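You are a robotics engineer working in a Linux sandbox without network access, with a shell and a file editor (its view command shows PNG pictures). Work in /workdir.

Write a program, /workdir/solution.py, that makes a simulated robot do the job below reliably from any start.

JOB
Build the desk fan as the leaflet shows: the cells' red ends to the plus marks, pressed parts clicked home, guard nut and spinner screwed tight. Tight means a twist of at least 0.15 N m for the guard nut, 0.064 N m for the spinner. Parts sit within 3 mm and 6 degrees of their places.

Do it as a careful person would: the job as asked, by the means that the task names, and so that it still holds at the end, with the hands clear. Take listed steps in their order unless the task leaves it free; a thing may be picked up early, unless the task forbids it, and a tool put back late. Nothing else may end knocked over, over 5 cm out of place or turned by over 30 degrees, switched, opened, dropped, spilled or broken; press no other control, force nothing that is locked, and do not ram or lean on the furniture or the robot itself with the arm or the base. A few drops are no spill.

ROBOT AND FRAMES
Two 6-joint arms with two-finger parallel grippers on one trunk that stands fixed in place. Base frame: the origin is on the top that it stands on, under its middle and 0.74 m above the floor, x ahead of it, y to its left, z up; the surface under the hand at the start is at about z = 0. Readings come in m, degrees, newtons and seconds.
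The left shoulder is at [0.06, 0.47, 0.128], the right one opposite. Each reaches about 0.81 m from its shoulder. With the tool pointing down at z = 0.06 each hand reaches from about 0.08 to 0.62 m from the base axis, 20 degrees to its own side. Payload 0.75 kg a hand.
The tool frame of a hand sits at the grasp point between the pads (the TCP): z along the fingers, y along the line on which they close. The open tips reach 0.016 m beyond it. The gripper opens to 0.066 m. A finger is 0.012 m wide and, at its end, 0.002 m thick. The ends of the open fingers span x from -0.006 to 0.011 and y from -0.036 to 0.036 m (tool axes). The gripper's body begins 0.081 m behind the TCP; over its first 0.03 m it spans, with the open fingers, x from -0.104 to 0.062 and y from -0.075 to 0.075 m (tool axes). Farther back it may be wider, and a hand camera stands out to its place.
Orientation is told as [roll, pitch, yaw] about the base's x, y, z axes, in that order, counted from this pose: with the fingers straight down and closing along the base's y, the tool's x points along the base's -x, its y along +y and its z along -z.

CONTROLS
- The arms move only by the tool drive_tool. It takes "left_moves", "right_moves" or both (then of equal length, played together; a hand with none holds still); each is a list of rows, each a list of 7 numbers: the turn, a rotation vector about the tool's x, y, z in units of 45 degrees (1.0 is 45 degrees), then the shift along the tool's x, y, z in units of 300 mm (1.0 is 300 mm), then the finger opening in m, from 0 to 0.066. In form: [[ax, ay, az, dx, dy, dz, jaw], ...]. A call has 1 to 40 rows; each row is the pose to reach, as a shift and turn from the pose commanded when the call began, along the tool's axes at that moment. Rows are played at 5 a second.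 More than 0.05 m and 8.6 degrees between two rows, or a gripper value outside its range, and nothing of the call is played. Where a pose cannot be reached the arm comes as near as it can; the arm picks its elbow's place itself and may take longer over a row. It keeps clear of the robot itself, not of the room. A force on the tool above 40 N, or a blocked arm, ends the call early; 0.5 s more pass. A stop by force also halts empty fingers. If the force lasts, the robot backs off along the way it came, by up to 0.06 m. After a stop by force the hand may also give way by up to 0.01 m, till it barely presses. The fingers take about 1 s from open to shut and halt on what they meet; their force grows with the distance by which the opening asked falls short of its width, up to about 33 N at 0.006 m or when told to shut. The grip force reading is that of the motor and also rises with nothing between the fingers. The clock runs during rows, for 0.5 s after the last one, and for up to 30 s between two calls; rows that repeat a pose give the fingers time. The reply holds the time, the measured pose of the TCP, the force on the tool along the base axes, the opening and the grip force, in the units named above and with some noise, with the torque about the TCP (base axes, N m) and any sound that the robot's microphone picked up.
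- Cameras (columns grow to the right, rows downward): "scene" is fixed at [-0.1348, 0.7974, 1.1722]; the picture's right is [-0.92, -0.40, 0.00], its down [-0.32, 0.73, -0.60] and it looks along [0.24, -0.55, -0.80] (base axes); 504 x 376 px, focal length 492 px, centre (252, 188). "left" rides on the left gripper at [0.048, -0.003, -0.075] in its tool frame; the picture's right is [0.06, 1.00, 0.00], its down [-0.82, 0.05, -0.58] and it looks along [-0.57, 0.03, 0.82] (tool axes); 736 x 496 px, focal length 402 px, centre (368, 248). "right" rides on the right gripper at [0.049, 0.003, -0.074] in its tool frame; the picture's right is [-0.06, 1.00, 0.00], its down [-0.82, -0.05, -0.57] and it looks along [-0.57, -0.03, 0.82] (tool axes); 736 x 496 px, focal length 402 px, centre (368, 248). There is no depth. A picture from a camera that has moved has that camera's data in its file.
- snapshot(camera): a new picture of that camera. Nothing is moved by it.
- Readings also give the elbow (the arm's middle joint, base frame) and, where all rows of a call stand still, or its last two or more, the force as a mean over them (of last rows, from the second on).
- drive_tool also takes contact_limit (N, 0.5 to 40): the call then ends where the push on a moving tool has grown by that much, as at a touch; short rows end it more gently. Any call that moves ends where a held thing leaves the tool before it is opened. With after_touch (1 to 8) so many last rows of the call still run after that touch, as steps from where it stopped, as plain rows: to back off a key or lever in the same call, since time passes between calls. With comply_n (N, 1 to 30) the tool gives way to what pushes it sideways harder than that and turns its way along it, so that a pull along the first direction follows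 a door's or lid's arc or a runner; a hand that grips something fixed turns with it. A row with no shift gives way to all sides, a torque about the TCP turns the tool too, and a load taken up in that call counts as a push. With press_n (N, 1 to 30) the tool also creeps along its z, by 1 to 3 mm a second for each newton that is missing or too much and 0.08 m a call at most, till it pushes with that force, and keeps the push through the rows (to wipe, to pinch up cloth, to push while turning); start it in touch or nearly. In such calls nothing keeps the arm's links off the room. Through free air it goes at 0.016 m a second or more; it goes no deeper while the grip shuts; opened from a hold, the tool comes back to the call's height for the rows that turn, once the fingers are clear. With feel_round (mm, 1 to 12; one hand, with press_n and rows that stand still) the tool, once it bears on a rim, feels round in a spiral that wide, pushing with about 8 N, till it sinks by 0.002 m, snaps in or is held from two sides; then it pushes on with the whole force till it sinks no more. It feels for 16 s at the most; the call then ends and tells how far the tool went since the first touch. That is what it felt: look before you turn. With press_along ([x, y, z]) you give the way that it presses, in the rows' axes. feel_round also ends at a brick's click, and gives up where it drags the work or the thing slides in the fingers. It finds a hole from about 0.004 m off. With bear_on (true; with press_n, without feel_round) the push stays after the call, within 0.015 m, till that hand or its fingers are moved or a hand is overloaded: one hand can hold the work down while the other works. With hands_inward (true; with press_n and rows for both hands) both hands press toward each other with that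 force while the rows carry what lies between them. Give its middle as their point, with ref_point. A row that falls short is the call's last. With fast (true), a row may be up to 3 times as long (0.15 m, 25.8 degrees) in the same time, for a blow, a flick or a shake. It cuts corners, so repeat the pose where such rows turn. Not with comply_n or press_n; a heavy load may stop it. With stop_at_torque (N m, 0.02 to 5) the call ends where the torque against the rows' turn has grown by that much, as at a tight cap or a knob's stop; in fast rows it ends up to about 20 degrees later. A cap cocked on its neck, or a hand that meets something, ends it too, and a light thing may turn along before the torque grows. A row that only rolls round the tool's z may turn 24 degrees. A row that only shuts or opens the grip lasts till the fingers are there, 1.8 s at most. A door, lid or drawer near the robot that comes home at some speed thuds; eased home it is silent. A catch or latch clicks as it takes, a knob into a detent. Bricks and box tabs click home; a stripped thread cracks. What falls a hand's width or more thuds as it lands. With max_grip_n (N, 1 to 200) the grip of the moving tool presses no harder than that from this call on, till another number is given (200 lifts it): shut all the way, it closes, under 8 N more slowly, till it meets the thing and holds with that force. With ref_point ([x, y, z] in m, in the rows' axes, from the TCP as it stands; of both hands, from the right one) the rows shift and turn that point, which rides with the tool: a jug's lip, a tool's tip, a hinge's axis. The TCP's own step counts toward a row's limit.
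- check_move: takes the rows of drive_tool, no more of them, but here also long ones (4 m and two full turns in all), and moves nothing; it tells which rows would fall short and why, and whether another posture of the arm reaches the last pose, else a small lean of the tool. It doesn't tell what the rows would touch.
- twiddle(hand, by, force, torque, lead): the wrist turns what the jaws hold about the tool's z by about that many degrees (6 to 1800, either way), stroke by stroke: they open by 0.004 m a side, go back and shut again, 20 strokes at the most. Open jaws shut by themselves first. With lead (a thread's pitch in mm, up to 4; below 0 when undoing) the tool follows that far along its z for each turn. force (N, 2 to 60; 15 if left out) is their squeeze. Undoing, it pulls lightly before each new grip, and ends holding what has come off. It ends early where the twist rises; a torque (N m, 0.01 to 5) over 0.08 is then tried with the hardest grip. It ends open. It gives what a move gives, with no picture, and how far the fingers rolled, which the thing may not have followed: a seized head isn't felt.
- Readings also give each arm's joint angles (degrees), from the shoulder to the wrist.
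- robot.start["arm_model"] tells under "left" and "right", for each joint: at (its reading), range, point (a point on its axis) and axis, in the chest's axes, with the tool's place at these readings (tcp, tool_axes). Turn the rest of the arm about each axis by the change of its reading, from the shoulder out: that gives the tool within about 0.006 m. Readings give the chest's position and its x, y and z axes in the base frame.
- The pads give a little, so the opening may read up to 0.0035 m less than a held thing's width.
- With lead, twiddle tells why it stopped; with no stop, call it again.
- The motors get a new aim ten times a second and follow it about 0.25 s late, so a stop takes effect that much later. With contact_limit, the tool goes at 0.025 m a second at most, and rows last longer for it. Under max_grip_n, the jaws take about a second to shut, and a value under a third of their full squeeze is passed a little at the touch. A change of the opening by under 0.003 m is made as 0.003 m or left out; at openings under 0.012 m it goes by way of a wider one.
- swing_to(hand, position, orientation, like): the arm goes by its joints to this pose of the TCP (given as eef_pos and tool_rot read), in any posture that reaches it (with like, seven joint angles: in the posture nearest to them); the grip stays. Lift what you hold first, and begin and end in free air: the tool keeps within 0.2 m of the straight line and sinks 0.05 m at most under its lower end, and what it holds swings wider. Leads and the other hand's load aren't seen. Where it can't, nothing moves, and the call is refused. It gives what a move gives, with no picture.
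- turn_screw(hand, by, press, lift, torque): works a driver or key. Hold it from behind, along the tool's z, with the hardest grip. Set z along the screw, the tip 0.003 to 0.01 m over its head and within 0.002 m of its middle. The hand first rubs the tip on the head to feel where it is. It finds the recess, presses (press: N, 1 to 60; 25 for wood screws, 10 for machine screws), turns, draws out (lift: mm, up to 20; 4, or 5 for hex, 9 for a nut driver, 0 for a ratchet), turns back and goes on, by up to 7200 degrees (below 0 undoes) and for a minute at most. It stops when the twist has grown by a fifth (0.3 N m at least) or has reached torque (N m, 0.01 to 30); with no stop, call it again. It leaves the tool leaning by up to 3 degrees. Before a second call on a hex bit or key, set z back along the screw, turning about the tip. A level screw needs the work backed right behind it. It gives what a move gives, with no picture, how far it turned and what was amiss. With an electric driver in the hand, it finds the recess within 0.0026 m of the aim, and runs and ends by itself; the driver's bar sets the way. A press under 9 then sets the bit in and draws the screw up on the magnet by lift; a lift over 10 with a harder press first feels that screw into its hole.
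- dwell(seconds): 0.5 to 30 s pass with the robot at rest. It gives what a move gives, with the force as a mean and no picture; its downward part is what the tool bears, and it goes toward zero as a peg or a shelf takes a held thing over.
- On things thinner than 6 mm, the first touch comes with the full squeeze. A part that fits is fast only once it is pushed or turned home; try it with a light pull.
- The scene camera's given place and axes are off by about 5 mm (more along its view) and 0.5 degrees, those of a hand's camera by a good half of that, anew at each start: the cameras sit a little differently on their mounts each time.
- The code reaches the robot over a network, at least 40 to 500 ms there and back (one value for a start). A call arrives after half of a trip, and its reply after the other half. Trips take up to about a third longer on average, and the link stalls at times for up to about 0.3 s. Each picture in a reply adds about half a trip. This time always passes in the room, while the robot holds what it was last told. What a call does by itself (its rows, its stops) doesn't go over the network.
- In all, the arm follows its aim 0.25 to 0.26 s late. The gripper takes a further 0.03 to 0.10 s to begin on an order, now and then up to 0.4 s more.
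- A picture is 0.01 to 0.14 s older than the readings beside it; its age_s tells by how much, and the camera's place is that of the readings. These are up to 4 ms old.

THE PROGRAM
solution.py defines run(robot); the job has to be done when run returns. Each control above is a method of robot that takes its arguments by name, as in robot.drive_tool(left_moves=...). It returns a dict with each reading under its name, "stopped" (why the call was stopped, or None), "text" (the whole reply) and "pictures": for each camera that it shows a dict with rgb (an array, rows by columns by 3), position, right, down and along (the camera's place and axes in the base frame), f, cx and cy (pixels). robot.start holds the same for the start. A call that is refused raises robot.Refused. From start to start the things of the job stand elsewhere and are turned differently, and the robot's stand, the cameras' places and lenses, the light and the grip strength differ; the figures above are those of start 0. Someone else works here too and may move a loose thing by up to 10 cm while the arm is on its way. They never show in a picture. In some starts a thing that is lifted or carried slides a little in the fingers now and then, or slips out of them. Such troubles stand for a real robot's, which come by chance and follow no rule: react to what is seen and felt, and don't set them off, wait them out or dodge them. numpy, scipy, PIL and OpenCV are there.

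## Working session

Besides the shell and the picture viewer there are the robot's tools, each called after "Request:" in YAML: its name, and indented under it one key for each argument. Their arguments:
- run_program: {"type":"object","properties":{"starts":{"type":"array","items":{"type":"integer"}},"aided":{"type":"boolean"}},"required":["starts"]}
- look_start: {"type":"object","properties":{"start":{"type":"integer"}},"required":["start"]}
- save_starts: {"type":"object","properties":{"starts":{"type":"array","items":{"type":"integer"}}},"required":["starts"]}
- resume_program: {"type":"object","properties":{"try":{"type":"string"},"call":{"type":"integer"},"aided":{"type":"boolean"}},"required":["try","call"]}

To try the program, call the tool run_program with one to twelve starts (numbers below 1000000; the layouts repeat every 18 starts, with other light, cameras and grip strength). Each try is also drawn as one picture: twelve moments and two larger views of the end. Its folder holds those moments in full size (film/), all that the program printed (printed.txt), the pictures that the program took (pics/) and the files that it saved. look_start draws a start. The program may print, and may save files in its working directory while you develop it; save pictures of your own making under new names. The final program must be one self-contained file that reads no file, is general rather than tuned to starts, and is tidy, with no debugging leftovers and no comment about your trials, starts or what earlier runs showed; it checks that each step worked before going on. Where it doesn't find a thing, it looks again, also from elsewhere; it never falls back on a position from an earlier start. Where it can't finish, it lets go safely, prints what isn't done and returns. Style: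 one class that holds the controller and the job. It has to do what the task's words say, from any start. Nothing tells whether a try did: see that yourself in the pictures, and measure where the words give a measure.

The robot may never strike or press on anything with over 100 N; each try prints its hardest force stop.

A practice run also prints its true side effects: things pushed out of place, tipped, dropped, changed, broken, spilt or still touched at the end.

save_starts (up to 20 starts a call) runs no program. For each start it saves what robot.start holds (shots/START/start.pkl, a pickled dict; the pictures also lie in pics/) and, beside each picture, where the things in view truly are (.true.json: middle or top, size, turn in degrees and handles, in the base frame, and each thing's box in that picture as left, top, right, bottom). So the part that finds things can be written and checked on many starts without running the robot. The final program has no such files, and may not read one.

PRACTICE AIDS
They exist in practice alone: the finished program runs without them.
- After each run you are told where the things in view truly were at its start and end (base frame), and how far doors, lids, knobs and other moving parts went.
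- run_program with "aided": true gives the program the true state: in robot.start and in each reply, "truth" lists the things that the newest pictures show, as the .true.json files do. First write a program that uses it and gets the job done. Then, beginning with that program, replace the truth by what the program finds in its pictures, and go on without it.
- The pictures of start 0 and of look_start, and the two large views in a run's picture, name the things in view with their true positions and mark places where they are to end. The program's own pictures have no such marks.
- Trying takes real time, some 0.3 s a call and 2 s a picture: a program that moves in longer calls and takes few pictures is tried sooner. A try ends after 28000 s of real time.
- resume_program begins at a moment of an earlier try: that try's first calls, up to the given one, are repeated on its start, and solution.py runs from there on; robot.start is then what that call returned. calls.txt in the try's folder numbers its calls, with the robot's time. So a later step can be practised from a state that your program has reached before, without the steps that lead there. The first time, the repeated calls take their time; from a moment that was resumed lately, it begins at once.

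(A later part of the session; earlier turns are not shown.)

```bash
cd /workdir; cat src/40_vision.py src/45_search.py
```

```text
# ---------------------------------------------------------------- pictures
# A view is a picture with its lens and the pose of its camera (x right, y down, z along).
# A body is a shape with a pose; `free` says whether a fit may move it.

def body(piece, t, free=True, seen=True, grow=-0.15):
    return SimpleNamespace(shape=piece, pose=t, free=free, seen=seen, grow=grow)


def make_view(picture):
    axes = np.column_stack([picture["right"], picture["down"], picture["along"]])
    camera = pose(Rotation.from_matrix(axes).as_matrix(), 1000 * np.asarray(picture["position"]))
    image = cv2.GaussianBlur(np.asarray(picture["rgb"], np.float32), (0, 0), 0.6)
    return SimpleNamespace(image=image, focal=picture["f"], pose=camera, read=camera.copy(), free=True, mask=None,
                           centre=np.array([picture["cx"], picture["cy"]]) - 0.5, responses={}, classes=None)


def colour_scores(rgb):
    """How well each colour class, along a new last axis, suits the pixels: 0 to 1."""
    r, g, b = (np.log(rgb[..., k] + 12.0) for k in range(3))
    top = rgb.max(-1)
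    green = np.minimum(g - r, 1.6 * (g - b) + 0.04)
    spread = np.maximum(np.maximum(r, g), b) - np.minimum(np.minimum(r, g), b)
    plain = ramp(spread, 0.42, 0.25) * ramp(green, 0.22, 0.10)
    return np.stack([np.ones_like(top),
                     plain * ramp(top, 35, 60),
                     np.maximum(plain * ramp(top, 170, 120), ramp(top, 70, 45) * ramp(green, 0.5, 0.25)),
                     ramp(b - g, 0.15, 0.3) * ramp(b - r, 0.25, 0.45),
                     ramp(r - g, 0.4, 0.65) * ramp(g - b, 0.4, 0.25),
                     ramp(b - r, 0.2, 0.4) * ramp(np.abs(b - g - 0.03), 0.22, 0.12),
                     np.maximum(ramp(r - g, 0.12, 0.3), ramp(rgb[..., 0], 235, 250)) * ramp(g - b, 0.2, 0.4),
                     ramp(green, 0.10, 0.22)], -1)


def project(view, points):
    local = carry(inverse(view.pose), points)
    return view.focal * local[..., :2] / np.maximum(local[..., 2:], 1.0) + view.centre


def cast(view, pixels, z=0.0):
    """Where the rays through the pixels meet the level z."""
    pixels = np.asarray(pixels, float)
    rays = np.concatenate([(pixels - view.centre) / view.focal, np.ones_like(pixels[..., :1])], -1)
    rays = rays @ view.pose[:3, :3].T
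    return view.pose[:3, 3] + rays * ((z - view.pose[2, 3]) / np.minimum(rays[..., 2:], -0.05))


def visible_edges(view, item, others, most=500, border=3):
    """The body's edge samples that the view should show, with where they lie in the picture."""
    to_camera = inverse(view.pose) @ item.pose
    eye = inverse(to_camera)[:3, 3]
    rows = np.vstack([item.shape.edges, limb_samples(item.shape.limbs, eye)])
    sight = unit(eye - rows[:, :3])
    facing = np.c_[(rows[:, 6:9] * sight).sum(1), (rows[:, 9:12] * sight).sum(1)]
    contour = (facing[:, 0] > 0) != (facing[:, 1] > 0)
    local = carry(to_camera, rows[:, :3])
    pixels = view.focal * local[:, :2] / np.maximum(local[:, 2:], 1.0) + view.centre
    size = np.array(view.image.shape[1::-1])
    keep = contour | ((facing.min(1) > 0.08) & (rows[:, 12] > 0))
    keep &= (local[:, 2] > 15) & (pixels > border).all(1) & (pixels < size - 1 - border).all(1)
    keep &= np.abs((rows[:, 3:6] * sight).sum(1)) < 0.96
    index = np.flatnonzero(keep)
    if view.mask is not None and border >= 0:
        index = index[view.mask[pixels[index, 1].astype(int), pixels[index, 0].astype(int)] == 0]
    if len(index) > 2 * most:
        index = index[np.linspace(0, len(index) - 1, 2 * most).astype(int)]
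    index = index[~hidden(item.shape, rows[index, :3] + 0.3 * sight[index], eye)]
    for other in others:
        if other is not item and len(index):
            to_other = inverse(other.pose) @ item.pose
            points = carry(to_other, rows[index, :3] + 0.3 * sight[index])
            index = index[~hidden(other.shape, points, carry(to_other, eye), other.grow)]
    if len(index) > most:
        index = index[np.linspace(0, len(index) - 1, most).astype(int)]
    rows, local = rows[index], local[index]
    across = np.cross(local, rows[:, 3:6] @ to_camera[:3, :3].T)
    outward = ((rows[:, 6:9] + rows[:, 9:12]) @ to_camera[:3, :3].T * across).sum(1)
    normals = unit(across[:, :2]) * np.where(outward < 0, -1, 1)[:, None]
    return SimpleNamespace(points=rows[:, :3], pixels=pixels[index], normals=normals, contour=contour[index],
                           colours=rows[:, 13].astype(int), index=index)


def edge_candidates(view, samples, reach, best=4):
    """For each sample the steps in colour near it: their offsets along its normal and their worth."""
    step = 0.5 if reach <= 6 else 1.0
    side = int(round(2 / step))
    offsets = np.arange(-reach - 3, reach + 3.01, step)
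    tangents = samples.normals[:, ::-1] * (1, -1)
    grid = (samples.pixels[:, None] + offsets[:, None] * samples.normals[:, None]).astype(np.float32)
    strip = sum(cv2.remap(view.image, grid + (k * tangents[:, None]).astype(np.float32), None, cv2.INTER_LINEAR,
                          borderMode=cv2.BORDER_REPLICATE) for k in (-2, -1, 0, 1, 2)) / 5
    gap = int(round(1 / step))
    before, after = np.roll(strip, gap, 1), np.roll(strip, -gap, 1)
    slope = np.linalg.norm(after - before, axis=2)
    strength = slope / np.sqrt((before + after).mean(2) / 200 + 0.25)
    left, right = np.roll(slope, 1, 1), np.roll(slope, -1, 1)
    peak = (slope > left) & (slope >= right) & (np.abs(offsets) <= reach)
    fine = offsets + step * 0.5 * (left - right) / np.minimum(left + right - 2 * slope, -1e-6)
    suits = np.take_along_axis(colour_scores(strip), samples.colours[:, None, None], 2)[..., 0]
    inside, outside = np.roll(suits, side, 1), np.roll(suits, -side, 1)
    plain = (samples.colours == ANY)[:, None]
    fitting = np.where(samples.contour[:, None] & ~plain, inside * (1 - 0.5 * outside), 0.6 * inside * outside)
    worth = peak * fitting * ramp(strength, 4, 10) * (0.3 + 0.7 * ramp(strength, 8, 45))
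    order = np.argsort(-worth, axis=1)[:, :best]
    return np.take_along_axis(np.where(peak, fine, 0), order, 1), np.take_along_axis(worth, order, 1)


def measure(view, item, others, reach, most=500):
    samples = visible_edges(view, item, others, most)
    if len(samples.points) < 4:
        return None
    offsets, samples.worth = edge_candidates(view, samples, reach)
    samples.targets = (samples.pixels * samples.normals).sum(1)[:, None] + offsets
    samples.view, samples.body = view, item
    return samples


def misfit(samples, blur):
    """Each sample's distance in pixels to the edge it most likely belongs to, and its weight."""
    pixels = project(samples.view, carry(samples.body.pose, samples.points))
    gaps = samples.targets - (pixels * samples.normals).sum(1)[:, None]
    likely = samples.worth * np.exp(-0.5 * (gaps / blur) ** 2)
    sharp = likely ** 2
    return (sharp * gaps).sum(1) / (sharp.sum(1) + 1e-12), likely.max(1) / (likely.max(1) + 0.25)


def sensitivities(samples):
    """How the samples move in the picture with small twists of their body and of the camera."""
    view = samples.view
    to_camera = inverse(view.pose) @ samples.body.pose
    local = carry(to_camera, samples.points)
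    depth = local[:, 2:]
    pull = view.focal / depth * np.c_[samples.normals, -(samples.normals * local[:, :2]).sum(1) / depth[:, 0]]
    own = pull @ to_camera[:3, :3]
    return (np.c_[own, np.radians(np.cross(samples.points, own))],
            -np.c_[pull, np.radians(np.cross(local, pull))])


def tie(first, second, expected, sigmas, about=None):
    """A belief that `second`, seen from `first` (None: the base), has the expected pose.

    The six sigmas hold in the frame `about`, which is given in the axes of `second`."""
    return SimpleNamespace(first=first, second=second, expected=expected, sigmas=np.asarray(sigmas, float),
                           about=np.eye(4) if about is None else about)


def fit(pairs, ties, others=(), reaches=(12, 6, 3), most=500):
    """Moves the free views and bodies until the edges of each (view, body) pair match the picture.

    Each pair's quality, the share of its samples that lie on an edge, comes back in a list."""
    nodes = [n for pair in pairs for n in pair] + [n for t in ties for n in (t.first, t.second) if n is not None]
    free = list({id(n): n for n in nodes if n.free}.values())
    slot = {id(n): slice(6 * k, 6 * k + 6) for k, n in enumerate(free)}
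    others = list({id(b): b for b in [b for _, b in pairs] + list(others)}.values())
    found = []
    for reach in reaches:
        found = [measure(view, item, others, reach, most) for view, item in pairs]
        for blur in np.maximum(reach * np.array([0.7, 0.55, 0.4, 0.3, 0.24, 0.2]), 0.6):
            matrix, vector = 1e-4 * np.eye(6 * len(free)), np.zeros(6 * len(free))
            terms = []
            for samples in filter(None, found):
                gaps, weights = misfit(samples, blur)
                scale = np.sqrt(weights) / (1.0 + 1.5 * blur)
                terms.append((gaps, scale, zip((samples.body, samples.view), sensitivities(samples))))
            for t in ties:
                between = (t.second.pose if t.first is None else inverse(t.first.pose) @ t.second.pose) @ t.about
                slopes = ((t.second, adjoint(inverse(t.about))), (t.first, -adjoint(inverse(between))))
                terms.append((-twist_of(inverse(t.expected @ t.about) @ between), 1 / t.sigmas, slopes))
            for gaps, scale, slopes in terms:
                rows = np.zeros((len(gaps), len(vector)))
                for node, slope in slopes:
                    if id(node) in slot:
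                        rows[:, slot[id(node)]] += slope * scale[:, None]
                matrix += rows.T @ rows
                vector += rows.T @ (gaps * scale)
            change = np.linalg.solve(matrix, vector)
            for node in free:
                node.pose = node.pose @ from_twist(change[slot[id(node)]])
    for node in free:
        node.doubt = np.linalg.inv(matrix)[slot[id(node)], slot[id(node)]]
    return [quality(samples) for samples in found]


def quality(samples):
    if samples is None:
        return SimpleNamespace(share=0.0, outline=0.0, count=0, samples=None)
    weights = misfit(samples, 1.0)[1] > 0.3
    return SimpleNamespace(share=weights.mean(), count=len(weights), samples=samples,
                           outline=(weights & samples.contour).sum() / max(samples.contour.sum(), 1))


def edge_responses(view, colour, scale):
    """A coarse map, for each of 16 directions, of where that colour ends toward that direction."""
    if (colour, scale) not in view.responses:
        small = cv2.resize(view.image, None, fx=1 / scale, fy=1 / scale, interpolation=cv2.INTER_AREA)
        level = colour_scores(small)[..., colour].astype(np.float32)
        if colour == PALE:
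            level = level * (0.4 + 0.6 * small.mean(2) / 200)
        slopes = [cv2.Sobel(level, cv2.CV_32F, *order) / 4 for order in ((1, 0), (0, 1))]
        size, heading = np.hypot(*slopes), np.arctan2(-slopes[1], -slopes[0])
        size = ramp(size, 0.04, 0.35)
        if view.mask is not None:
            size = size * (cv2.resize(view.mask, small.shape[1::-1], interpolation=cv2.INTER_AREA) == 0)
        maps = [size * np.maximum(np.cos(heading - k * np.pi / 8), 0) ** 6 for k in range(16)]
        view.responses[colour, scale] = np.stack([
            cv2.GaussianBlur(cv2.dilate(m.astype(np.float32), np.ones((3, 3))), (0, 0), 0.8) for m in maps])
    return view.responses[colour, scale]


def best_shift(view, item, others, reach, scale=2, most=120):
    """The shift in pixels that lays the body's contours best on the picture, and how well."""
    samples = visible_edges(view, item, others, 4 * most)
    index = np.flatnonzero(samples.contour & (samples.colours != ANY))
    if len(index) < 12:
        return np.zeros(2), 0.0
    index = index[np.linspace(0, len(index) - 1, min(most, len(index))).astype(int)]
    span = int(np.ceil(reach / scale))
    total = np.zeros((2 * span + 1, 2 * span + 1), np.float32)
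    for k in index:
        heading = int(np.round(np.arctan2(*samples.normals[k, ::-1]) * 8 / np.pi)) % 16
        level = edge_responses(view, samples.colours[k], scale)[heading]
        x, y = ((samples.pixels[k] + 0.5) / scale).astype(int)
        x0, y0 = max(x - span, 0), max(y - span, 0)
        patch = level[y0:y + span + 1, x0:x + span + 1]
        total[y0 - y + span:, x0 - x + span:][:patch.shape[0], :patch.shape[1]] += patch
    row, column = np.unravel_index(total.argmax(), total.shape)
    return (np.array([column, row]) - span) * float(scale), float(total.max()) / len(index)


# ---------------------------------------------------------------- searching

WORK_AREA = np.array([(-50, -522), (690, 522)])
ON_MAT = (40, 40, 0.3, 0.1, 0.1, 30)


def classes_of(view):
    """Each pixel's colour class. What is neither mat nor coloured counts as pale."""
    if view.classes is None:
        scores = colour_scores(view.image)
        scores[..., [ANY, DARK]], scores[..., PALE] = 0, 0.45
        view.classes = scores.argmax(2).astype(np.uint8)
        mat = (view.classes == MAT) & (view.mask == 0)
        view.level = np.median(view.image[..., 1][mat]) if mat.any() else 100.0
    return view.classes


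def pixels_in_view(view, points):
    """The rows and columns of the points, and which of them the view shows."""
    columns, rows = np.round(project(view, points)).astype(int).T
    height, width = view.mask.shape
    shown = (rows >= 0) & (rows < height) & (columns >= 0) & (columns < width)
    shown &= (points - view.pose[:3, 3]) @ view.pose[:3, 2] > 15
    at = np.where(shown, rows, 0), np.where(shown, columns, 0)
    return at, shown & (view.mask[at] == 0)


def cover(view, things, margin=3):
    """The pixels that the things may hide."""
    mask = np.zeros(view.mask.shape, np.uint8)
    for thing in things:
        for bound in thing.kind.blocks:
            rim = rim_points([bound])
            points = carry(thing.pose, np.vstack([rim, rim + UP * bound[5]]))
            points = points[(points - view.pose[:3, 3]) @ view.pose[:3, 2] > 15]
            if len(points) > 2:
                corners = np.round(np.clip(project(view, points), -5000, 5000)).astype(np.int32)
                cv2.fillConvexPoly(mask, cv2.convexHull(corners), 1)
    return cv2.dilate(mask, np.ones((2 * margin + 1, 2 * margin + 1)))


def seeds(view, colour, known):
    """The middles of the patches of a colour that nothing known explains: (pixel, radius), the widest first."""
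    classes = classes_of(view)
    patches = classes == colour
    if colour == PALE:
        _, holes, stats, _ = cv2.connectedComponentsWithStats(np.uint8(~patches & (view.mask == 0)), connectivity=4)
        patches = patches | (stats[holes, cv2.CC_STAT_AREA] < 900 * (view.focal / view.pose[2, 3]) ** 2)
    patches = np.uint8(patches & (view.mask == 0) & (cover(view, known) == 0))
    depth = cv2.distanceTransform(np.pad(patches, 1), cv2.DIST_L2, 5)[1:-1, 1:-1]
    rows, columns = np.nonzero((depth > 3) & (depth == cv2.dilate(depth, np.ones((7, 7)))))
    found = []
    for k in np.argsort(-depth[rows, columns]):
        pixel = np.array([columns[k], rows[k]])
        if all(norm(pixel - other) > 1.2 * radius + 3 for other, radius in found):
            found.append((pixel, depth[rows[k], columns[k]]))
    return found


def mat_round(view, point, radius):
    """The share of a circle round the point on which the mat shows."""
    at, shown = pixels_in_view(view, point + rim_points(np.array([disc(radius, 0)]), radius / 6))
    return ((classes_of(view)[at] == MAT) & shown).sum() / max(shown.sum(), 8)


def shows_probes(view, sort, t):
    """Whether the telling places of a part at this pose have their colours."""
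    for point, colour in sort.probes:
        at, shown = pixels_in_view(view, carry(t, point + rim_points(np.array([disc(2, 0)]), 2)))
        seen, bright = classes_of(view)[at], view.image[at].max(1) / view.level
        right = {DARK: (seen == PALE) & (bright < 1.25), PALE: (seen == PALE) & (bright > 1.0)}.get(colour, seen == colour)
        if shown.all() and right.mean() < 0.25:
            return False
    return True


def free_standing(view, samples):
    """The share of the contour that has the mat, or something as dark, right beside it."""
    beside = (samples.pixels + 4 * samples.normals)[samples.contour]
    columns, rows = np.clip(np.round(beside).astype(int), 0, np.array(view.mask.shape[::-1]) - 1).T
    return np.mean((classes_of(view)[rows, columns] == MAT) | (view.image[rows, columns].max(1) < view.level))


def slide(view, item, others, reach):
    """Shifts a body over the mat, by so many pixels at most, to where it matches the picture best."""
    middle = carry(item.pose, item.shape.middle)
    pixels, worth = best_shift(view, item, others, reach)
    item.pose = shift(*cast(view, project(view, middle) + pixels, middle[2]) - middle) @ item.pose
    return worth


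def settle(view, sort, item, others):
    """Fits a part that stands on the mat. Its pose comes back as the camera's reading has it."""
    level = item.pose[2, 3]
    ties = [tie(None, item, upright(item.pose, level), ON_MAT), tie(None, view, view.read, view.sigmas)]
    found = fit([(view, item)], ties, others, (10, 6, 3) if view.sigmas[3:].max() < 1 else (16, 12, 8, 5, 3))[0]
    found.kind, found.pose = sort, upright(view.read @ inverse(view.pose) @ item.pose, level)
    found.good = (found.count > 25 and found.share > 0.5 and found.outline > 0.7
                  and shows_probes(view, sort, item.pose))
    found.score = found.good * (found.share + found.outline - 1.1)
    found.sighting = sighting(found.samples) if found.good and found.share > 0.6 and found.count > 60 else None
    view.pose = view.read.copy()
    return found


def try_kind(view, sort, point, scale, others):
    """The best fit of a kind of part near a point, or None. The view has `scale` pixels to a mm there."""
    starts = []
    for yaw in np.arange(0, sort.period or 1, 15):
        item = body(sort.shape, shift(*point[:2]) @ rot_z(yaw))
        starts.append((slide(view, item, others, scale * (8 + sort.radius - 0.8 * sort.core)), item))
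    starts.sort(key=lambda start: -start[0])
    least = max(0.3 if sort.period else 0.65, 0.7 * starts[0][0])
    fits = [settle(view, sort, item, others) for worth, item in starts[:4 if sort.period == 360 else 2] if worth > least]
    fits = [f for f in fits if f.good and shown_share(view, f) > 0.6 and free_standing(view, f.samples) > 0.4]
    return max(fits, key=lambda found: found.score, default=None)


def shown_share(view, thing):
    return pixels_in_view(view, carry(thing.pose, thing.kind.shape.edges[::5, :3]))[1].mean()


def mat_beside(view, t):
    """How much mat shows along the two sides of a cell: none if it lies in its cradle."""
    at, shown = pixels_in_view(view, carry(t, [(x, y, 4) for x in (-15, -5, 5, 15) for y in (-14, 14)]))
    return ((classes_of(view)[at] == MAT) & shown).sum() / max(shown.sum(), 1)


def hunt(view, names, known):
    """The parts of the named kinds that the view shows, beside those that are known."""
    finds = []
    for colour in {PALE if KIT[name].colour == DARK else KIT[name].colour for name in names}:
        for pixel, radius in seeds(view, colour, known):
            others = [body(thing.kind.shape, thing.pose, free=False, grow=1.5) for thing in known + finds]
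            if finds and cover(view, finds)[pixel[1], pixel[0]]:
                continue
            fits = []
            for name in names:
                sort = KIT[name]
                point = cast(view, pixel, min(sort.blocks[0, 5] / 2, 20))
                scale = view.focal / carry(inverse(view.pose), point)[2]
                if ((PALE if sort.colour == DARK else sort.colour) == colour and scale > 0.6
                        and 0.55 * sort.core - 1 < radius / scale < 1.4 * sort.core + 3
                        and (WORK_AREA[0] < point[:2]).all() and (point[:2] < WORK_AREA[1]).all()
                        and mat_round(view, point, 1.1 * sort.radius + 6) > 0.4):
                    fits.append(try_kind(view, sort, point, scale, others))
            if any(fits):
                finds.append(max(filter(None, fits), key=lambda found: found.score))
    return finds


# ---------------------------------------------------------------- the mat
# A grid notes where bare mat has been seen, and where something that is not a part has covered it.

CELL = 3.0
GRID = np.stack(np.meshgrid(np.arange(0, 720, CELL), np.arange(-561, 561, CELL), 0.0, indexing="ij"), -1)[:, :, 0]


def read_mat(view, known):
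    """The cells that the view shows bare, and those that it shows covered by something unknown."""
    at, shown = pixels_in_view(view, GRID.reshape(-1, 3))
    shown &= np.linalg.norm(GRID.reshape(-1, 3) - view.pose[:3, 3], axis=1) < 650
    shown &= cover(view, known, 5)[at] == 0
    mat = classes_of(view)[at] == MAT
    return (shown & mat).reshape(GRID.shape[:2]), (shown & ~mat).reshape(GRID.shape[:2])


def wedge(front, right, left):
    """The planes round the leaflet's stand, whose face leans back from its front edge."""
    return np.array([[-0.81, 0, 0.59, 0.81 * front], [0, 1, 0, -left], [0, -1, 0, right], [0, 0, 1, -270]])


def find_leaflet(covered):
    """The front, right and left bounds of the one large thing at the far side, or None."""
    middle = (GRID[..., 0] > 330) & (GRID[..., 0] < 680) & (np.abs(GRID[..., 1]) < 420)
    whole = cv2.morphologyEx(np.uint8(covered & middle), cv2.MORPH_CLOSE, np.ones((15, 15)))
    cells = GRID[cv2.morphologyEx(whole, cv2.MORPH_OPEN, np.ones((21, 21))) > 0]
    if len(cells) < 1500:
        return None
    cells = cells[cells[:, 0] < cells[:, 0].min() + 60]
    return cells[:, 0].min(), cells[:, 1].min(), cells[:, 1].max()


def find_fixtures(covered):
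    """The low things on the mat that are no parts."""
    count, labels, stats, _ = cv2.connectedComponentsWithStats(cv2.morphologyEx(np.uint8(covered), cv2.MORPH_OPEN, np.ones((5, 5))))
    fixtures = []
    for label in range(1, count):
        middle, size, angle = cv2.minAreaRect(GRID[labels == label][:, :2].astype(np.float32))
        if max(size) < 130:
            bounds = np.array([block(*(np.array(size) + CELL) / 2, 12)])
            sort = SimpleNamespace(blocks=bounds, rim=rim_points(bounds))
            fixtures.append(SimpleNamespace(kind=sort, pose=shift(*middle) @ rot_z(angle)))
    return fixtures
```

```bash
cd /workdir; cat src/50_arm.py
```

```text
# ---------------------------------------------------------------- arms
# Joints: waist, shoulder, elbow, forearm roll, wrist pitch, wrist roll.

SHOULDERS = {"left": np.array([60.0, 470.0, 128.0]), "right": np.array([60.0, -470.0, 128.0])}
UPPER_ARM, FOREARM, WRIST, KINK = 305.85, 300.0, 199.8, 11.22
JOINT_RANGE = np.array([[-170, -98, 26, -70, 18, -165], [170, 66, 170, 70, 122, 165]])
STIFFNESS = np.array([43, 265, 227, 10.4, 37, 10.4])  # N m per radian
PLAY = np.array([0.14, 1.05, 0.39, 0.13, 0.25, 0.2])
SAG = np.array([0, -1.0, -0.3, 0, 0, 0])
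STILL = np.array([0.015, 0.02, 0.03, 0.04, 0.04, 0.15])
WIDEST = 66.0

# Balls (x, y, z, radius) that fill a shut finger and the rest of the hand, in the tool's frame.
FINGER_BALLS = np.array([(-1, 1, 16, 1.2), (7, 1, 16, 1.2), (-2.5, 3, 9, 2.5), (7.5, 3, 9, 2.5), (-4, 5.5, -1, 4.5),
                         (8, 5.5, -1, 4.5), (-7, 9, -14, 6.5), (9, 9, -14, 6.5), (-10, 13, -31, 9.5),
                         (10, 13, -31, 9.5), (-12, 15, -55, 15), (17, 15, -55, 15)])
HAND_BALLS = np.array([(0, -55, -103, 24), (0, -20, -103, 24), (0, 20, -103, 24), (0, 55, -103, 24), (42, 0, -92, 24),
                       (42, 0, -125, 26), (-45, 0, -115, 30), (-80, 0, -118, 30), (0, 0, -145, 45), (0, 0, -200, 45)])


def joint_frames(hand, q):
    """For each joint a frame on its axis, and last the tool's frame."""
    frames = [shift(*SHOULDERS[hand]) @ rot_z(q[0])]
    for link in (rot_y(q[1] + KINK), shift(z=UPPER_ARM) @ rot_y(q[2] - KINK), shift(z=FOREARM) @ rot_z(q[3]),
                 rot_y(q[4]), rot_z(q[5]), shift(z=WRIST)):
        frames.append(frames[-1] @ link)
    return frames


def forward(hand, q):
    return joint_frames(hand, q)[-1]


def joint_twists(hand, q, frame):
    """How a frame that rides on the tool moves, in its own axes, per degree of each joint."""
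    return np.column_stack([adjoint(inverse(frame) @ at)[:, 3 + axis]
                            for at, axis in zip(joint_frames(hand, q), (2, 1, 1, 2, 1, 2))])


def solve(hand, tool):
    """The joints that give the tool this pose; a pose beyond reach gets a straight arm."""
    wrist = carry(tool, (0, 0, -WRIST)) - SHOULDERS[hand]
    bend = np.arccos(np.clip((wrist @ wrist - UPPER_ARM ** 2 - FOREARM ** 2) / (2 * UPPER_ARM * FOREARM), -1, 1))
    lift = (np.arctan2(np.hypot(*wrist[:2]), wrist[2])
            - np.arctan2(FOREARM * np.sin(bend), UPPER_ARM + FOREARM * np.cos(bend)))
    rest = inverse(rot_z(bearing(wrist)) @ rot_y(np.degrees(lift + bend))) @ tool
    return np.r_[bearing(wrist), np.degrees(lift) - KINK, np.degrees(bend) + KINK, bearing(rest[:2, 2]),
                 tilt_of(rest), bearing((-rest[2, 0], rest[2, 1]))]


def slack(hand, tool):
    """By how many degrees the nearest joint stays within its range; below zero the pose is out of reach."""
    q = solve(hand, tool)
    from_base = np.hypot(*(tool[:2, 3] - SHOULDERS[hand][:2]))
    return min((q - JOINT_RANGE[0]).min(), (JOINT_RANGE[1] - q).min(), (from_base - 125) / 3)


def straight(hand, start, end, count):
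    """Joints along the tool's straight way from one pose to another."""
    turn = turn_of(inverse(start) @ end)
    return [solve(hand, pose((start @ spin(k * turn))[:3, :3], start[:3, 3] + k * (end[:3, 3] - start[:3, 3])))
            for k in np.linspace(0, 1, count + 1)]


def paced(hand, path, speed):
    """The path's points for one row after the other: about `speed` mm apart, and easing in and out."""
    path = np.array(path)
    steps = np.abs(np.diff(path, axis=0))
    tools = [forward(hand, q) for q in path]
    moves = np.array([twist_of(inverse(a) @ b) for a, b in zip(tools, tools[1:])])
    cost = np.maximum(np.linalg.norm(moves[:, :3], axis=1) / speed,
                      np.maximum(np.linalg.norm(moves[:, 3:], axis=1), steps.max(1)) / 7.5)
    marks = np.r_[0, np.cumsum(cost + 1e-6)]
    count = int(np.ceil(marks[-1])) + (2 if marks[-1] > 2 else 0)
    rates = np.minimum(np.minimum(np.arange(1, count + 1), np.arange(count, 0, -1)) / 3, 1)
    return [np.array([np.interp(m, marks, joint) for joint in path.T]) for m in np.cumsum(rates) / rates.sum() * marks[-1]]


def hand_balls(gap):
    finger = FINGER_BALLS + (0, gap / 2, 0, 0)
    return np.vstack([finger, finger * (1, -1, 1, 1), HAND_BALLS])


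def finger_corners(gap, side, z):
    """The corners of a finger's cross-section at a place along the tool."""
    middle, share = TIPS[0, 3], (TIPS[2, 3] - z) / 46
    return rectangle(middle - 5 - 16.1 * share, middle + 5 + 9.5 * share,
                     side * (gap / 2 + 4.5 * share), side * (gap / 2 + 1.8 + 19.8 * share), z)


def fingers_shape(gap):
    fingers = [solid(finger_corners(gap, s, TIPS[2, 3]) + finger_corners(gap, s, -29), DARK) for s in (1, -1)]
    both = trimmed(shape(*fingers), lambda x, y, z: z > -19)
    both.edges[:, 12] = 0
    return both


def finger_mask(view, tool, gap):
    """The pixels that the fingers hide."""
    mask = np.zeros(view.image.shape[:2], np.uint8)
    for s in (1, -1):
        root = [c for z in (-43, -70) for c in rectangle(-26, 32, s * (gap / 2 + 5), s * (gap / 2 + 27), z)]
        for corners in (finger_corners(gap, s, TIPS[2, 3]) + finger_corners(gap, s, -43), finger_corners(gap, s, -32) + root):
            pixels = np.clip(project(view, carry(tool, corners)), -5000, 5000)
            cv2.fillConvexPoly(mask, cv2.convexHull(np.round(pixels).astype(np.int32)), 1)
    return cv2.dilate(mask, np.ones((9, 9)))


# ---------------------------------------------------------------- calibration
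# The joints read a little off and the cameras sit a little off. Both are constant, so they follow
# from sightings of things that stand still on the mat, and of the fingers.

OFFSET_SIGMAS = np.r_[1.5, 1.0, 1.0, 3.5, 3.5, 3.5, 4, 4, 4, 0.35, 0.35, 0.35]
SIGHT_SIGMAS = np.array([0.35, 0.35, 0.35, 0.08, 0.08, 0.08])


def sighting(samples, noise=SIGHT_SIGMAS):
    """What the view tells of the body's pose as seen from the camera.

    Its `spot` is to stand for the body's place on the mat; it stays None for the fingers."""
    view, item = samples.view, samples.body
    gaps, weights = misfit(samples, 0.8)
    slopes = sensitivities(samples)[0] * np.sqrt(weights / 2.5)[:, None]
    known, pull = slopes.T @ slopes, slopes.T @ (gaps * np.sqrt(weights / 2.5))
    relative = inverse(view.pose) @ item.pose
    blur = noise + (0, 0, 0.3 * relative[2, 3] / np.ptp(samples.pixels, axis=0).max(), 0, 0, 0)
    spread = adjoint(inverse(relative)) * blur
    soften = np.linalg.inv(np.eye(6) + known @ spread @ spread.T)
    return SimpleNamespace(arm=view.arm, joints=view.joints, relative=relative, known=soften @ known, pull=soften @ pull,
                           spot=None)


def camera_of(arm, joints):
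    return forward(arm.name, joints + arm.offsets[:6]) @ arm.mount @ from_twist(arm.offsets[6:])


def calibrate(arms, sightings):
    """Sets the arms' offsets and the spots' poses so that they explain the sightings."""
    spots = list({id(s.spot): s.spot for s in sightings if s.spot is not None}.values())
    start = {id(node): 12 * k for k, node in enumerate(arms)}
    start.update({id(spot): 12 * len(arms) + 6 * k for k, spot in enumerate(spots)})
    size = 12 * len(arms) + 6 * len(spots)
    for tolerance in (3000, 300, 60, 20, 20):
        matrix, vector = np.zeros((size, size)), np.zeros(size)

        def add(index, slopes, known, pull):
            matrix[np.ix_(index, index)] += slopes.T @ known @ slopes
            vector[index] += slopes.T @ pull

        for arm in arms:
            add(start[id(arm)] + np.arange(12), np.eye(12), np.diag(OFFSET_SIGMAS ** -2), -arm.offsets / OFFSET_SIGMAS ** 2)
        for spot in spots:
            firm = np.array([100, 100, 0.3, 0.1, 0.1, 30]) ** -2.0
            upright = twist_of(inverse(spot.pose) @ shift(*spot.pose[:2, 3]) @ rot_z(yaw_of(spot.pose)))
            add(start[id(spot)] + np.arange(6), np.eye(6), np.diag(firm), firm * upright)
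        for s in sightings:
            joints, camera = s.joints + s.arm.offsets[:6], camera_of(s.arm, s.joints)
            index = start[id(s.arm)] + np.arange(12)
            slopes = -np.c_[joint_twists(s.arm.name, joints, camera @ s.relative), adjoint(inverse(s.relative))]
            if s.spot is None:
                where, slopes[:, :6] = forward(s.arm.name, joints), 0
            else:
                where, index, slopes = s.spot.pose, np.r_[index, start[id(s.spot)] + np.arange(6)], np.c_[slopes, np.eye(6)]
            miss = twist_of(inverse(camera @ s.relative) @ where)
            s.misfit = miss @ s.known @ miss
            trust = 1 / (1 + s.misfit / tolerance)
            add(index, slopes, trust * s.known, trust * (s.pull - s.known @ miss))
        doubt = np.linalg.inv(matrix)
        change = doubt @ vector
        for arm in arms:
            own = slice(start[id(arm)], start[id(arm)] + 12)
            arm.offsets, arm.doubt = arm.offsets + change[own], doubt[own, own]
        for spot in spots:
            spot.pose = spot.pose @ from_twist(change[start[id(spot)]:][:6])
```

```bash
cd /workdir; cat src/60_builder.py
```

```text
# ---------------------------------------------------------------- the robot and the job

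STAND = np.array([disc(52, 900)] + [disc(r, top, at[:2]) for at in SHOULDERS.values() for r, top in ((105, 30), (80, 190))])
NEAREST_LEAFLET = (385, -290, 290)
# Poses of the left tool (x, y, z, yaw, lean) that show its half of the mat; the right tool mirrors them.
VANTAGES = np.array([(170, 160, 300, 0, 15), (400, 230, 270, 45, 20), (450, 440, 300, -90, 15),
                     (540, 410, 280, -165, 20), (330, 330, 310, -135, 20), (370, 100, 310, -165, 20)])
DETOURS = np.array([(0, 0, 0, 0, 0), (-30, 30, -30, 20, -5), (-30, -10, -50, -15, 0)])
# Ways to look at a point: the tool's yaw, its lean and the pitch of the arm's plane.
OUTLOOKS = ((0, 0, 10), (90, 10, 20), (150, 0, 30), (-90, 10, 20))
LEANS = ((0,), (10, -10), (20, -20), (30, -30), (40, -40))
IDEAL_AXIS = np.array([240, 5])
STROKE = (-150, 120)


class Setback(Exception):
    """A step went wrong; another try may put it right."""


def alike(thing, t, mm, degrees):
    """Whether the thing stands at that pose, as far as its looks tell."""
    return (norm(thing.pose[:2, 3] - t[:2, 3]) < mm
            and abs(wrap(yaw_of(thing.pose) - yaw_of(t), thing.kind.period or 1)) < degrees)


def apart(thing, other):
    """The least distance between the outlines of two things, seen from above."""
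    return min(distances(a.kind.blocks, upright(a.pose), carry(upright(b.pose, -99), b.kind.rim)).min()
               for a, b in ((thing, other), (other, thing)))


def imagined(name, t):
    return SimpleNamespace(kind=KIT[name], pose=t)


class FanBuilder:
    def __init__(self, robot):
        self.robot, self.reply = robot, robot.start
        self.arms = [self.new_arm(name) for name in SHOULDERS]
        self.parts, self.fan, self.fixtures, self.walls = [], [], [], [wedge(*NEAREST_LEAFLET)]
        self.sightings, self.site, self.last_seen, self.clicks, self.sweeps = [], None, None, 0, 0
        self.steps = [("finding the parts", "survey"), ("placing the foot", "place_foot")]
        self.steps += [(f"fitting the {'second ' * index}{name}", "install", name, index)
                       for name, sort in KIT.items() for index in range(len(sort.seats))]

    # ------------------------------------------------------------ readings and plain moves

    def new_arm(self, name):
        read = self.read_tool(name)
        return SimpleNamespace(name=name, side=np.sign(SHOULDERS[name][1]), aim=read, adrift=True, parked=False,
                               mount=inverse(read) @ make_view(self.reply["pictures"][name]).pose,
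                               offsets=np.zeros(12), doubt=np.diag(OFFSET_SIGMAS ** 2), sag=SAG.copy(),
                               jaw=WIDEST, part=None, grip=None, width=0.0)

    def call(self, control, **arguments):
        """Uses a control, and keeps count of the joints that are heard to click home or to come apart."""
        reply = getattr(self.robot, control)(**arguments)
        heard = str(reply.get("heard"))
        self.clicks += heard.count("snap") - heard.count("pop")
        if control != "snapshot":
            self.reply = reply
        return reply

    def read_tool(self, name):
        rot = Rotation.from_euler("xyz", self.reply[name + "_tool_rot"], degrees=True).as_matrix()
        return pose(rot, 1000 * np.array(self.reply[name + "_eef_pos"])) @ DOWN

    def read_joints(self, arm):
        return solve(arm.name, self.read_tool(arm.name))

    def joints(self, arm):
        return self.read_joints(arm) + arm.offsets[:6]

    def tool(self, arm):
        """Where the tool truly is."""
        return forward(arm.name, self.joints(arm))

    def gap(self, arm):
        return 1000 * self.reply[arm.name + "_grip_width"]

    def play(self, arm, aims, **options):
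        """Commands one tool pose a row. False tells that the arm was stopped or fell short."""
        steps, last, longer = [], arm.aim, 3 if options.get("fast") else 1
        for aim in aims:
            move = twist_of(inverse(last) @ aim)
            count = int(np.ceil(max(norm(move[:3]) / 49, norm(move[3:]) / 8.4, 0.5) / longer))
            steps += [last @ from_twist(move * k / count) for k in range(1, count + 1)]
            last = aim
        arm.parked = False
        for first in range(0, len(steps), 40):
            moves = [twist_of(inverse(arm.aim) @ step) for step in steps[first:first + 40]]
            rows = [np.r_[move[3:] / 45, move[:3] / 300, arm.jaw / 1000].tolist() for move in moves]
            reply = self.call("drive_tool", **{arm.name + "_moves": rows}, **options)
            arm.aim = steps[first + len(rows) - 1]
            cut = reply["stopped"] or any("as far as" in key for key in reply)
            if cut:
                self.take_command(arm)
            self.check_grip(arm, cut)
            if cut:
                return False
        return True

    def take_command(self, arm):
        """Makes the commanded pose known again after a call that changed it by itself."""
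        arm.aim, arm.adrift = self.read_tool(arm.name), True
        angles = Rotation.from_matrix((arm.aim @ DOWN)[:3, :3]).as_euler("xyz", degrees=True)
        try:
            self.call("swing_to", hand=arm.name, position=(arm.aim[:3, 3] / 1000).tolist(), orientation=angles.tolist())
        except self.robot.Refused:
            return
        arm.adrift = False

    def check_grip(self, arm, wait=False):
        """Fingers that have closed further than the part allows have lost it."""
        if arm.part and wait:
            self.play(arm, [arm.aim] * 5)
        if arm.part and self.gap(arm) < min(0.8 * arm.width, arm.width - 1.3):
            part, arm.part = arm.part, None
            part.pose = upright(self.tool(arm) @ arm.grip)
            self.lose(part, "slipped out of the fingers")

    def follow(self, arm, path, rest=2, free=True):
        """Takes the joints along a path, leading each by its sag and its play, and rests them there."""
        start = here = self.joints(arm)
        heading, aims = np.zeros(6), []
        for q in path:
            moving = np.abs(q - here) > STILL
            heading, here = np.where(moving, np.sign(q - here), heading), np.where(moving, q, here)
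            aims.append(here - arm.offsets[:6] + arm.sag + heading * PLAY)
        if rest:
            aims += aims[-1:] * (rest - 1) + [aims[-1] - heading * PLAY * (0, 1, 1, 0, 0, 0)]
        done = self.play(arm, [forward(arm.name, aim) for aim in aims])
        if free and not done and norm((self.tool(arm) - forward(arm.name, here))[:3, 3]) > 12:
            raise Setback(f"the {arm.name} arm was held up on its way")
        if free and done and rest and not arm.adrift:
            trust = ramp(np.abs(here - start).max(), -20, 15)
            arm.sag = np.clip(arm.sag + trust * (here - self.joints(arm)), SAG - 2, SAG + 2)
        return done

    def glide(self, arm, goal, speed=12, rest=2, free=True):
        """Takes the tool straight to a pose."""
        start = self.tool(arm)
        count = 1 + int(norm(goal[:3, 3] - start[:3, 3]) / 15 + norm(turn_of(inverse(start) @ goal)) / 10)
        return self.follow(arm, paced(arm.name, straight(arm.name, start, goal, count), speed), rest, free)

    def rise(self, arm, by):
        tool = self.tool(arm)
        self.glide(arm, self.lifted(arm, tool, tool[2, 3] + by), speed=20)

    def sink(self, arm, goal, within=0.5, deep=1.0):
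        """Comes down on a pose in ever shorter steps, and trims what is left with the waist and the wrist."""
        for tries in range(15):
            tips = shift(*(self.tool(arm) @ TIPS)[:3, 3])
            miss, slackness = tips[:3, 3] - (goal @ TIPS)[:3, 3], 1 + max(tries - 5, 0) / 5
            if abs(miss[2]) > deep * slackness:
                self.glide(arm, raised(goal, 6 if miss[2] > 10 else 2.5 if miss[2] > 4 else 0.3 if miss[2] > 0 else 1))
            elif norm(miss[:2]) > within * slackness:
                q = self.joints(arm)
                q[[0, 4]] -= 0.8 * np.linalg.solve(joint_twists(arm.name, q, tips)[:2, [0, 4]], miss[:2])
                self.follow(arm, [q])
            else:
                return
        raise Setback(f"the {arm.name} hand does not get to its place")

    def roll(self, arm, by, pace=24, **options):
        """Turns the wrist alone."""
        count = max(1, int(np.ceil(abs(by) / pace)))
        aims = [arm.aim @ rot_z(by * k / count) for k in range(1, count + 1)]
        return self.play(arm, aims + aims[-1:] * 3, fast=abs(by) / count > 8, **options)

    def set_jaw(self, arm, width):
        arm.jaw = float(np.clip(width, 0, WIDEST))
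        self.play(arm, [arm.aim] * 2)

    def push(self, arm, force, over=None):
        """Bears down with so many N and without a side load, where the tool is or straight over a pose."""
        goal = self.tool(arm)
        if over is not None:
            goal = raised(over, goal[2, 3] - over[2, 3])
        q = solve(arm.name, goal)
        down = joint_twists(arm.name, q, shift(*(goal @ TIPS)[:3, 3]))[2] * -np.degrees(1) / 1000
        give = np.degrees(down * force / STIFFNESS)
        play = arm.sag + PLAY * np.where(np.abs(down) > 0.05, np.sign(down), 0)
        start, end = solve(arm.name, arm.aim), q - arm.offsets[:6] + play + give
        return self.play(arm, [forward(arm.name, start + (end - start) * min(k / 3, 1)) for k in range(1, 6)])

    # ------------------------------------------------------------ keeping clear

    def standing(self, *without):
        """The parts on the mat or in the fan, but for those named."""
        return [p for p in self.parts if all(p is not other for other in (*without, *(arm.part for arm in self.arms)))]

    def loose(self, *without):
        return self.standing(*without, *self.fan)

    def clearance(self, tool, gap, things, arm=None):
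        """The least distance of a hand, with what that arm holds, from the things and from the room."""
        balls = hand_balls(gap)
        if arm and arm.part:
            points = carry(arm.grip, arm.part.kind.rim)
            balls = np.vstack([balls, np.c_[points, np.zeros(len(points))]])
        points = carry(tool, balls[:, :3])
        rooms = [distances(thing.kind.blocks, thing.pose, points) for thing in things]
        rooms += [(planes[:, :3] @ points.T + planes[:, 3:]).max(0) for planes in self.walls]
        rooms += [distances(STAND, np.eye(4), points)] + [points[:, 2]] * bool(arm)
        return (np.min(rooms, axis=0) - balls[:, 3]).min()

    def lifted(self, arm, tool, level):
        """The pose raised to a level, and drawn toward the shoulder as far as it takes to reach there."""
        high = raised(tool, max(level - tool[2, 3], 0))
        inward = unit(np.r_[SHOULDERS[arm.name][:2] - tool[:2, 3], 0])
        for pull in range(0, 200, 10):
            if solve(arm.name, shift(*pull * inward) @ high)[2] > JOINT_RANGE[0, 2]:
                return shift(*pull * inward) @ high
        return tool

    def travel(self, arm, goal, rest=2, alone=True):
        """Goes up, over and down to a pose by the lowest way that is clear, the other arm being out of the way."""
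        if alone:
            self.park(self.arms[arm is self.arms[0]])
        if arm.adrift:
            self.take_command(arm)
        start, things, ways = self.tool(arm), self.standing() + self.fixtures, []
        for level in (0, 70, 100, 130, 160, 190, 220, 250, 280):
            ends = [self.lifted(arm, end, level) for end in (start, goal)]
            over = np.linspace(*[solve(arm.name, end) for end in ends], 16)
            room = min(self.clearance(forward(arm.name, q), WIDEST, things, arm) for q in over)
            ways.append((min(room, 22) - level / 100, ends, over))
            if room >= 22:
                break
        _, ends, over = max(ways, key=lambda way: way[0])
        legs = [straight(arm.name, start, ends[0], 6), over, straight(arm.name, ends[1], goal, 6)]
        self.follow(arm, [q for leg in legs if np.ptp(leg, axis=0).max() > 0.01 or leg is over
                          for q in paced(arm.name, leg, 35)], rest)

    def park(self, arm):
        if not arm.parked:
            self.travel(arm, shift(280, 437 * arm.side, 200) @ DOWN, rest=0, alone=False)
            arm.parked = True

    # ------------------------------------------------------------ looking

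    def look(self, arm):
        view = make_view(self.call("snapshot", camera=arm.name)["pictures"][arm.name])
        view.arm, view.joints, view.gap = arm, self.read_joints(arm), self.gap(arm)
        return self.orient(view)

    def orient(self, view):
        """Gives the view the camera's pose as the present calibration has it."""
        arm = view.arm
        view.tool, view.read = forward(arm.name, view.joints + arm.offsets[:6]), camera_of(arm, view.joints)
        slopes = np.c_[joint_twists(arm.name, view.joints + arm.offsets[:6], view.read), np.eye(6)]
        view.sigmas = np.sqrt(np.diag(slopes @ arm.doubt @ slopes.T) + (1.5 * SIGHT_SIGMAS) ** 2)
        view.pose = view.read.copy()
        view.mask = finger_mask(view, view.tool, view.gap)
        return view

    def look_from(self, arm, tools):
        """A view from the first of these poses that is within reach and clear, as a list of one or none."""
        for tool in tools:
            if slack(arm.name, tool) > 0 and self.clearance(tool, WIDEST, self.standing()) > 22:
                arm.jaw = WIDEST
                self.travel(arm, tool)
                return [self.look(arm)]
        return []

    def look_round(self, arm, point, distance):
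        """Views of a point from one side after the other."""
        plane = rot_z(bearing(point - SHOULDERS[arm.name]))
        for yaw, lean, pitch in OUTLOOKS:
            tools = [plane @ rot_y(-pitch - more) @ rot_z(arm.side * yaw) @ DOWN @ rot_y(lean) for more in (0, 10, 20, 30, -10)]
            ahead = carry(arm.mount, distance * unit((0, -0.2, 1)))
            yield from self.look_from(arm, [shift(*point - carry(tool, ahead)) @ tool for tool in tools])

    def sweep(self, arm, detour):
        """Views of the arm's half of the mat."""
        views = []
        for vantage in VANTAGES:
            views += self.look_from(arm, [shift(x, arm.side * y, z) @ rot_z(arm.side * yaw) @ DOWN @ rot_y(lean)
                                          for x, y, z, yaw, lean in (vantage + detour, vantage)])
        return views

    def free_arms(self, point):
        """The arms that hold nothing, the one nearer to the point first."""
        return sorted((arm for arm in self.arms if not arm.part), key=lambda arm: norm(point - SHOULDERS[arm.name]))

    def sight(self, view, thing, reach=0):
        """Fits a thing that stands on the mat to the view, within so many pixels of where it is believed to be."""
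        item = body(thing.kind.shape, thing.pose)
        others = [body(p.kind.shape, p.pose, free=False, grow=1.5) for p in self.standing(thing)]
        if reach:
            slide(view, item, others, reach)
        return settle(view, thing.kind, item, others)

    def sight_fingers(self, view):
        """Finds the camera's place in the hand from the fingers in the picture."""
        view.mask, view.pose = None, view.read.copy()
        item = body(fingers_shape(view.gap), view.tool, free=False)
        pixels, _ = best_shift(view, item, [], 36)
        view.pose = view.pose @ shift(*-pixels / 4)
        found = fit([(view, item)], [tie(None, view, view.read, OFFSET_SIGMAS[6:])], reaches=(16, 10, 6, 3))[0]
        if found.share > 0.7:
            self.sightings.append(sighting(found.samples, 0.2 * SIGHT_SIGMAS))
        self.orient(view)

    def note(self, part, finds):
        """Keeps what the fits tell of the part's place, for calibrating."""
        for found in finds:
            if found.sighting and part.pose[2, 3] == 0:
                found.sighting.spot = part.spot
                self.sightings.append(found.sighting)

    def recalibrate(self, views=()):
        calibrate(self.arms, self.sightings)
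        for part in self.loose():
            if any(s.spot is part.spot for s in self.sightings):
                part.pose = upright(part.spot.pose)
        for view in views:
            self.orient(view)

    def missing(self, names=KIT):
        return [name for name in names if sum(p.name == name for p in self.parts) < KIT[name].count]

    def take_stock(self, views, names):
        """Adds the parts of the named kinds that the views agree on, and calibrates on them."""
        reach = 8 + 18 * max((view.sigmas[3:].max() for view in views), default=0)
        finds = []
        for find in (f for view in views for f in hunt(view, names, self.standing())):
            if not any(f.kind is find.kind and alike(f, find.pose, 4, 8) for f in finds):
                find.views = [view for view in views if shown_share(view, find) > 0.5]
                find.checks = [self.sight(view, find, reach) for view in find.views]
                find.support = sum(check.score or -0.15 * (check.count > 60) for check in find.checks)
                finds.append(find)
        for find in sorted(finds, key=lambda f: -f.support):
            sort = find.kind
            if find.support > 0.3 and self.missing([sort.name]) and all(
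                    distances(p.kind.blocks, p.pose, [find.pose[:3, 3]])[0] > 0.5 * sort.core for p in self.loose()):
                cradled = sort.name == "cell" and np.mean(
                    [mat_beside(view, check.pose) for view, check in zip(find.views, find.checks) if check.good]) < 0.15
                part = SimpleNamespace(name=sort.name, kind=sort, pose=upright(find.pose, CRADLE * cradled),
                                       spot=SimpleNamespace(pose=find.pose), seat=None, rise=0.0)
                self.parts.append(part)
                self.note(part, find.checks)
        self.recalibrate(views)

    def lose(self, part, why):
        self.parts = [p for p in self.parts if p is not part]
        self.fan = [p for p in self.fan if p is not part]
        self.last_seen = upright(part.pose)[:3, 3]
        raise Setback(f"the {part.name} {why}")

    def search(self):
        """Looks for the parts that are missing: first round the place where one was lost, then everywhere."""
        arms = self.free_arms(self.last_seen)
        for view in self.look_round(arms[0], self.last_seen, 300):
            self.take_stock([view], self.missing())
            if not self.missing():
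                return
        self.sweeps += 1
        for arm in arms:
            self.take_stock(self.sweep(arm, DETOURS[self.sweeps % len(DETOURS)]), self.missing())
            if not self.missing():
                return
        raise Setback("not found: " + ", ".join(self.missing()))

    def locate(self, arm, part, reach=0):
        """Measures from close by where a part is, and tells whether that is still where it was."""
        view = self.look(arm)
        if part.seat is not None:
            return bool(self.sight_fan(view, part))
        found = self.sight(view, part, reach)
        if not found.good:
            found = self.sight(view, part, 80)
        if not found.good:
            self.lose(part, "is not where it was")
        stayed = alike(part, found.pose, 12, 8)
        part.pose = found.pose if part.kind.period else shift(*found.pose[:3, 3]) @ rot_z(yaw_of(part.pose))
        part.spot = SimpleNamespace(pose=part.pose)
        return stayed

    def sight_held(self, view, guess, sigmas, reaches):
        """Fits the part in the hand, starting from a guess of how it lies there."""
        view.pose, view.free = view.read.copy(), False
        item = body(view.arm.part.kind.shape, view.tool @ guess)
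        found = fit([(view, item)], [tie(None, item, item.pose, sigmas, inverse(guess) @ TIPS)], reaches=reaches)[0]
        found.grip, view.free = inverse(view.tool) @ item.pose, True
        return found

    def measure_grip(self, view, again=True):
        """Finds how the part lies in the hand. It may have slid between the pads, or turned about them."""
        arm = view.arm
        found = self.sight_held(view, arm.grip, (1.5, 0.3, 1.5, 1, 2, 1.5), (12, 8, 5, 3))
        if again:
            unmoved = self.sight_held(view, arm.grip, (0.25, 0.25, 0.12, 0.5, 0.3, 0.5), (6, 3))
            found = unmoved if unmoved.share > found.share - 0.08 else found
        if found.share < 0.65:
            slides = [shift(x, 0, z) @ rot_y(turn) for x in (-4, 0, 4) for z in (0, 4, 8) for turn in (-12, 0, 12)]
            others = [self.sight_held(view, TIPS @ s @ inverse(TIPS) @ arm.grip, (3, 0.5, 3, 3, 8, 3), (16, 10, 6, 3))
                      for s in slides]
            found = max([found] + [f for f in others if f.count > 25 and f.share > max(found.share + 0.1, 0.62)],
                        key=lambda f: f.share)
        if found.share < 0.38:
            raise Setback(f"the {arm.part.name} is not seen in the hand")
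        arm.grip = found.grip @ rot_z(0 if arm.part.kind.period else -yaw_of(inverse(arm.grip) @ found.grip))
        return found

    def fitted(self, name):
        return [p for p in self.fan if p.name == name]

    def place_of(self, part):
        """The part's place in the fan, going by the part that carries it."""
        parent = self.fitted(part.kind.parent)[0]
        return upright(parent.pose @ inverse(parent.seat) @ part.seat, part.seat[2, 3])

    def sight_fan(self, view, doubtful=None):
        """Fits the fan as far as it is built, and moves it to where the hand sees it. False if it is not there.

        A doubtful part is left free to be off its place; the fit of that part is returned."""
        arm, view.pose = view.arm, view.read.copy()
        parts = self.fan + [doubtful] * (doubtful is not None and all(p is not doubtful for p in self.fan))
        bodies = [body(p.kind.built, p.pose) for p in parts]
        ties = [tie(None, view, view.read, view.sigmas), tie(None, bodies[0], upright(parts[0].pose), (3, 3, 0.3, 0.1, 0.1, 3))]
        for part, item in zip(parts[1:], bodies[1:]):
            carrier = [p.name for p in parts].index(part.kind.parent)
            play = (3, 3, 2, 3, 3, 6) if part is doubtful else (0.15,) * 6 if part.kind.clicks else (0.5, 0.5, 0.5, 0.4, 0.4, 0.8)
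            ties.append(tie(bodies[carrier], item, inverse(parts[carrier].seat) @ raised(part.seat, part.rise), play))
        held = [body(arm.part.kind.shape, view.tool @ arm.grip, free=False, grow=1.0)] if arm.part else []
        finds = fit([(view, item) for item in bodies], ties, held, (14, 9, 5, 3), most=350)
        sure = [found for found, part in zip(finds, parts) if part is not doubtful]
        if sum(found.count * (found.share - 0.42) for found in sure) < 15:
            return False
        for part, item in zip(parts, bodies):
            part.pose = view.read @ inverse(view.pose) @ item.pose
        return next((found for found, part in zip(finds, parts) if part is doubtful), finds[0])

    def find_fan(self):
        """Looks for the fan from the side, in case it has slid or turned."""
        foot = self.fan[0]
        middle = carry(foot.pose, (0, 15, 40))
        for arm in self.free_arms(middle):
            for view in self.look_round(arm, middle, 250):
                before, guesses = [p.pose for p in self.fan], []
                for yaw in range(-72, 73, 6):
                    item = body(foot.kind.shape, foot.pose @ on_axis(0) @ rot_z(yaw) @ inverse(on_axis(0)))
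                    guesses.append((slide(view, item, [], 170), item.pose))
                for _, guess in sorted(guesses, key=lambda g: -g[0])[:2]:
                    for part in self.fan:
                        part.pose = guess @ raised(part.seat, part.rise)
                    found = self.sight_fan(view)
                    if found and found.share > 0.6 and found.count > 100:
                        return
                for part, t in zip(self.fan, before):
                    part.pose = t
        raise Setback("the fan is not seen")
```

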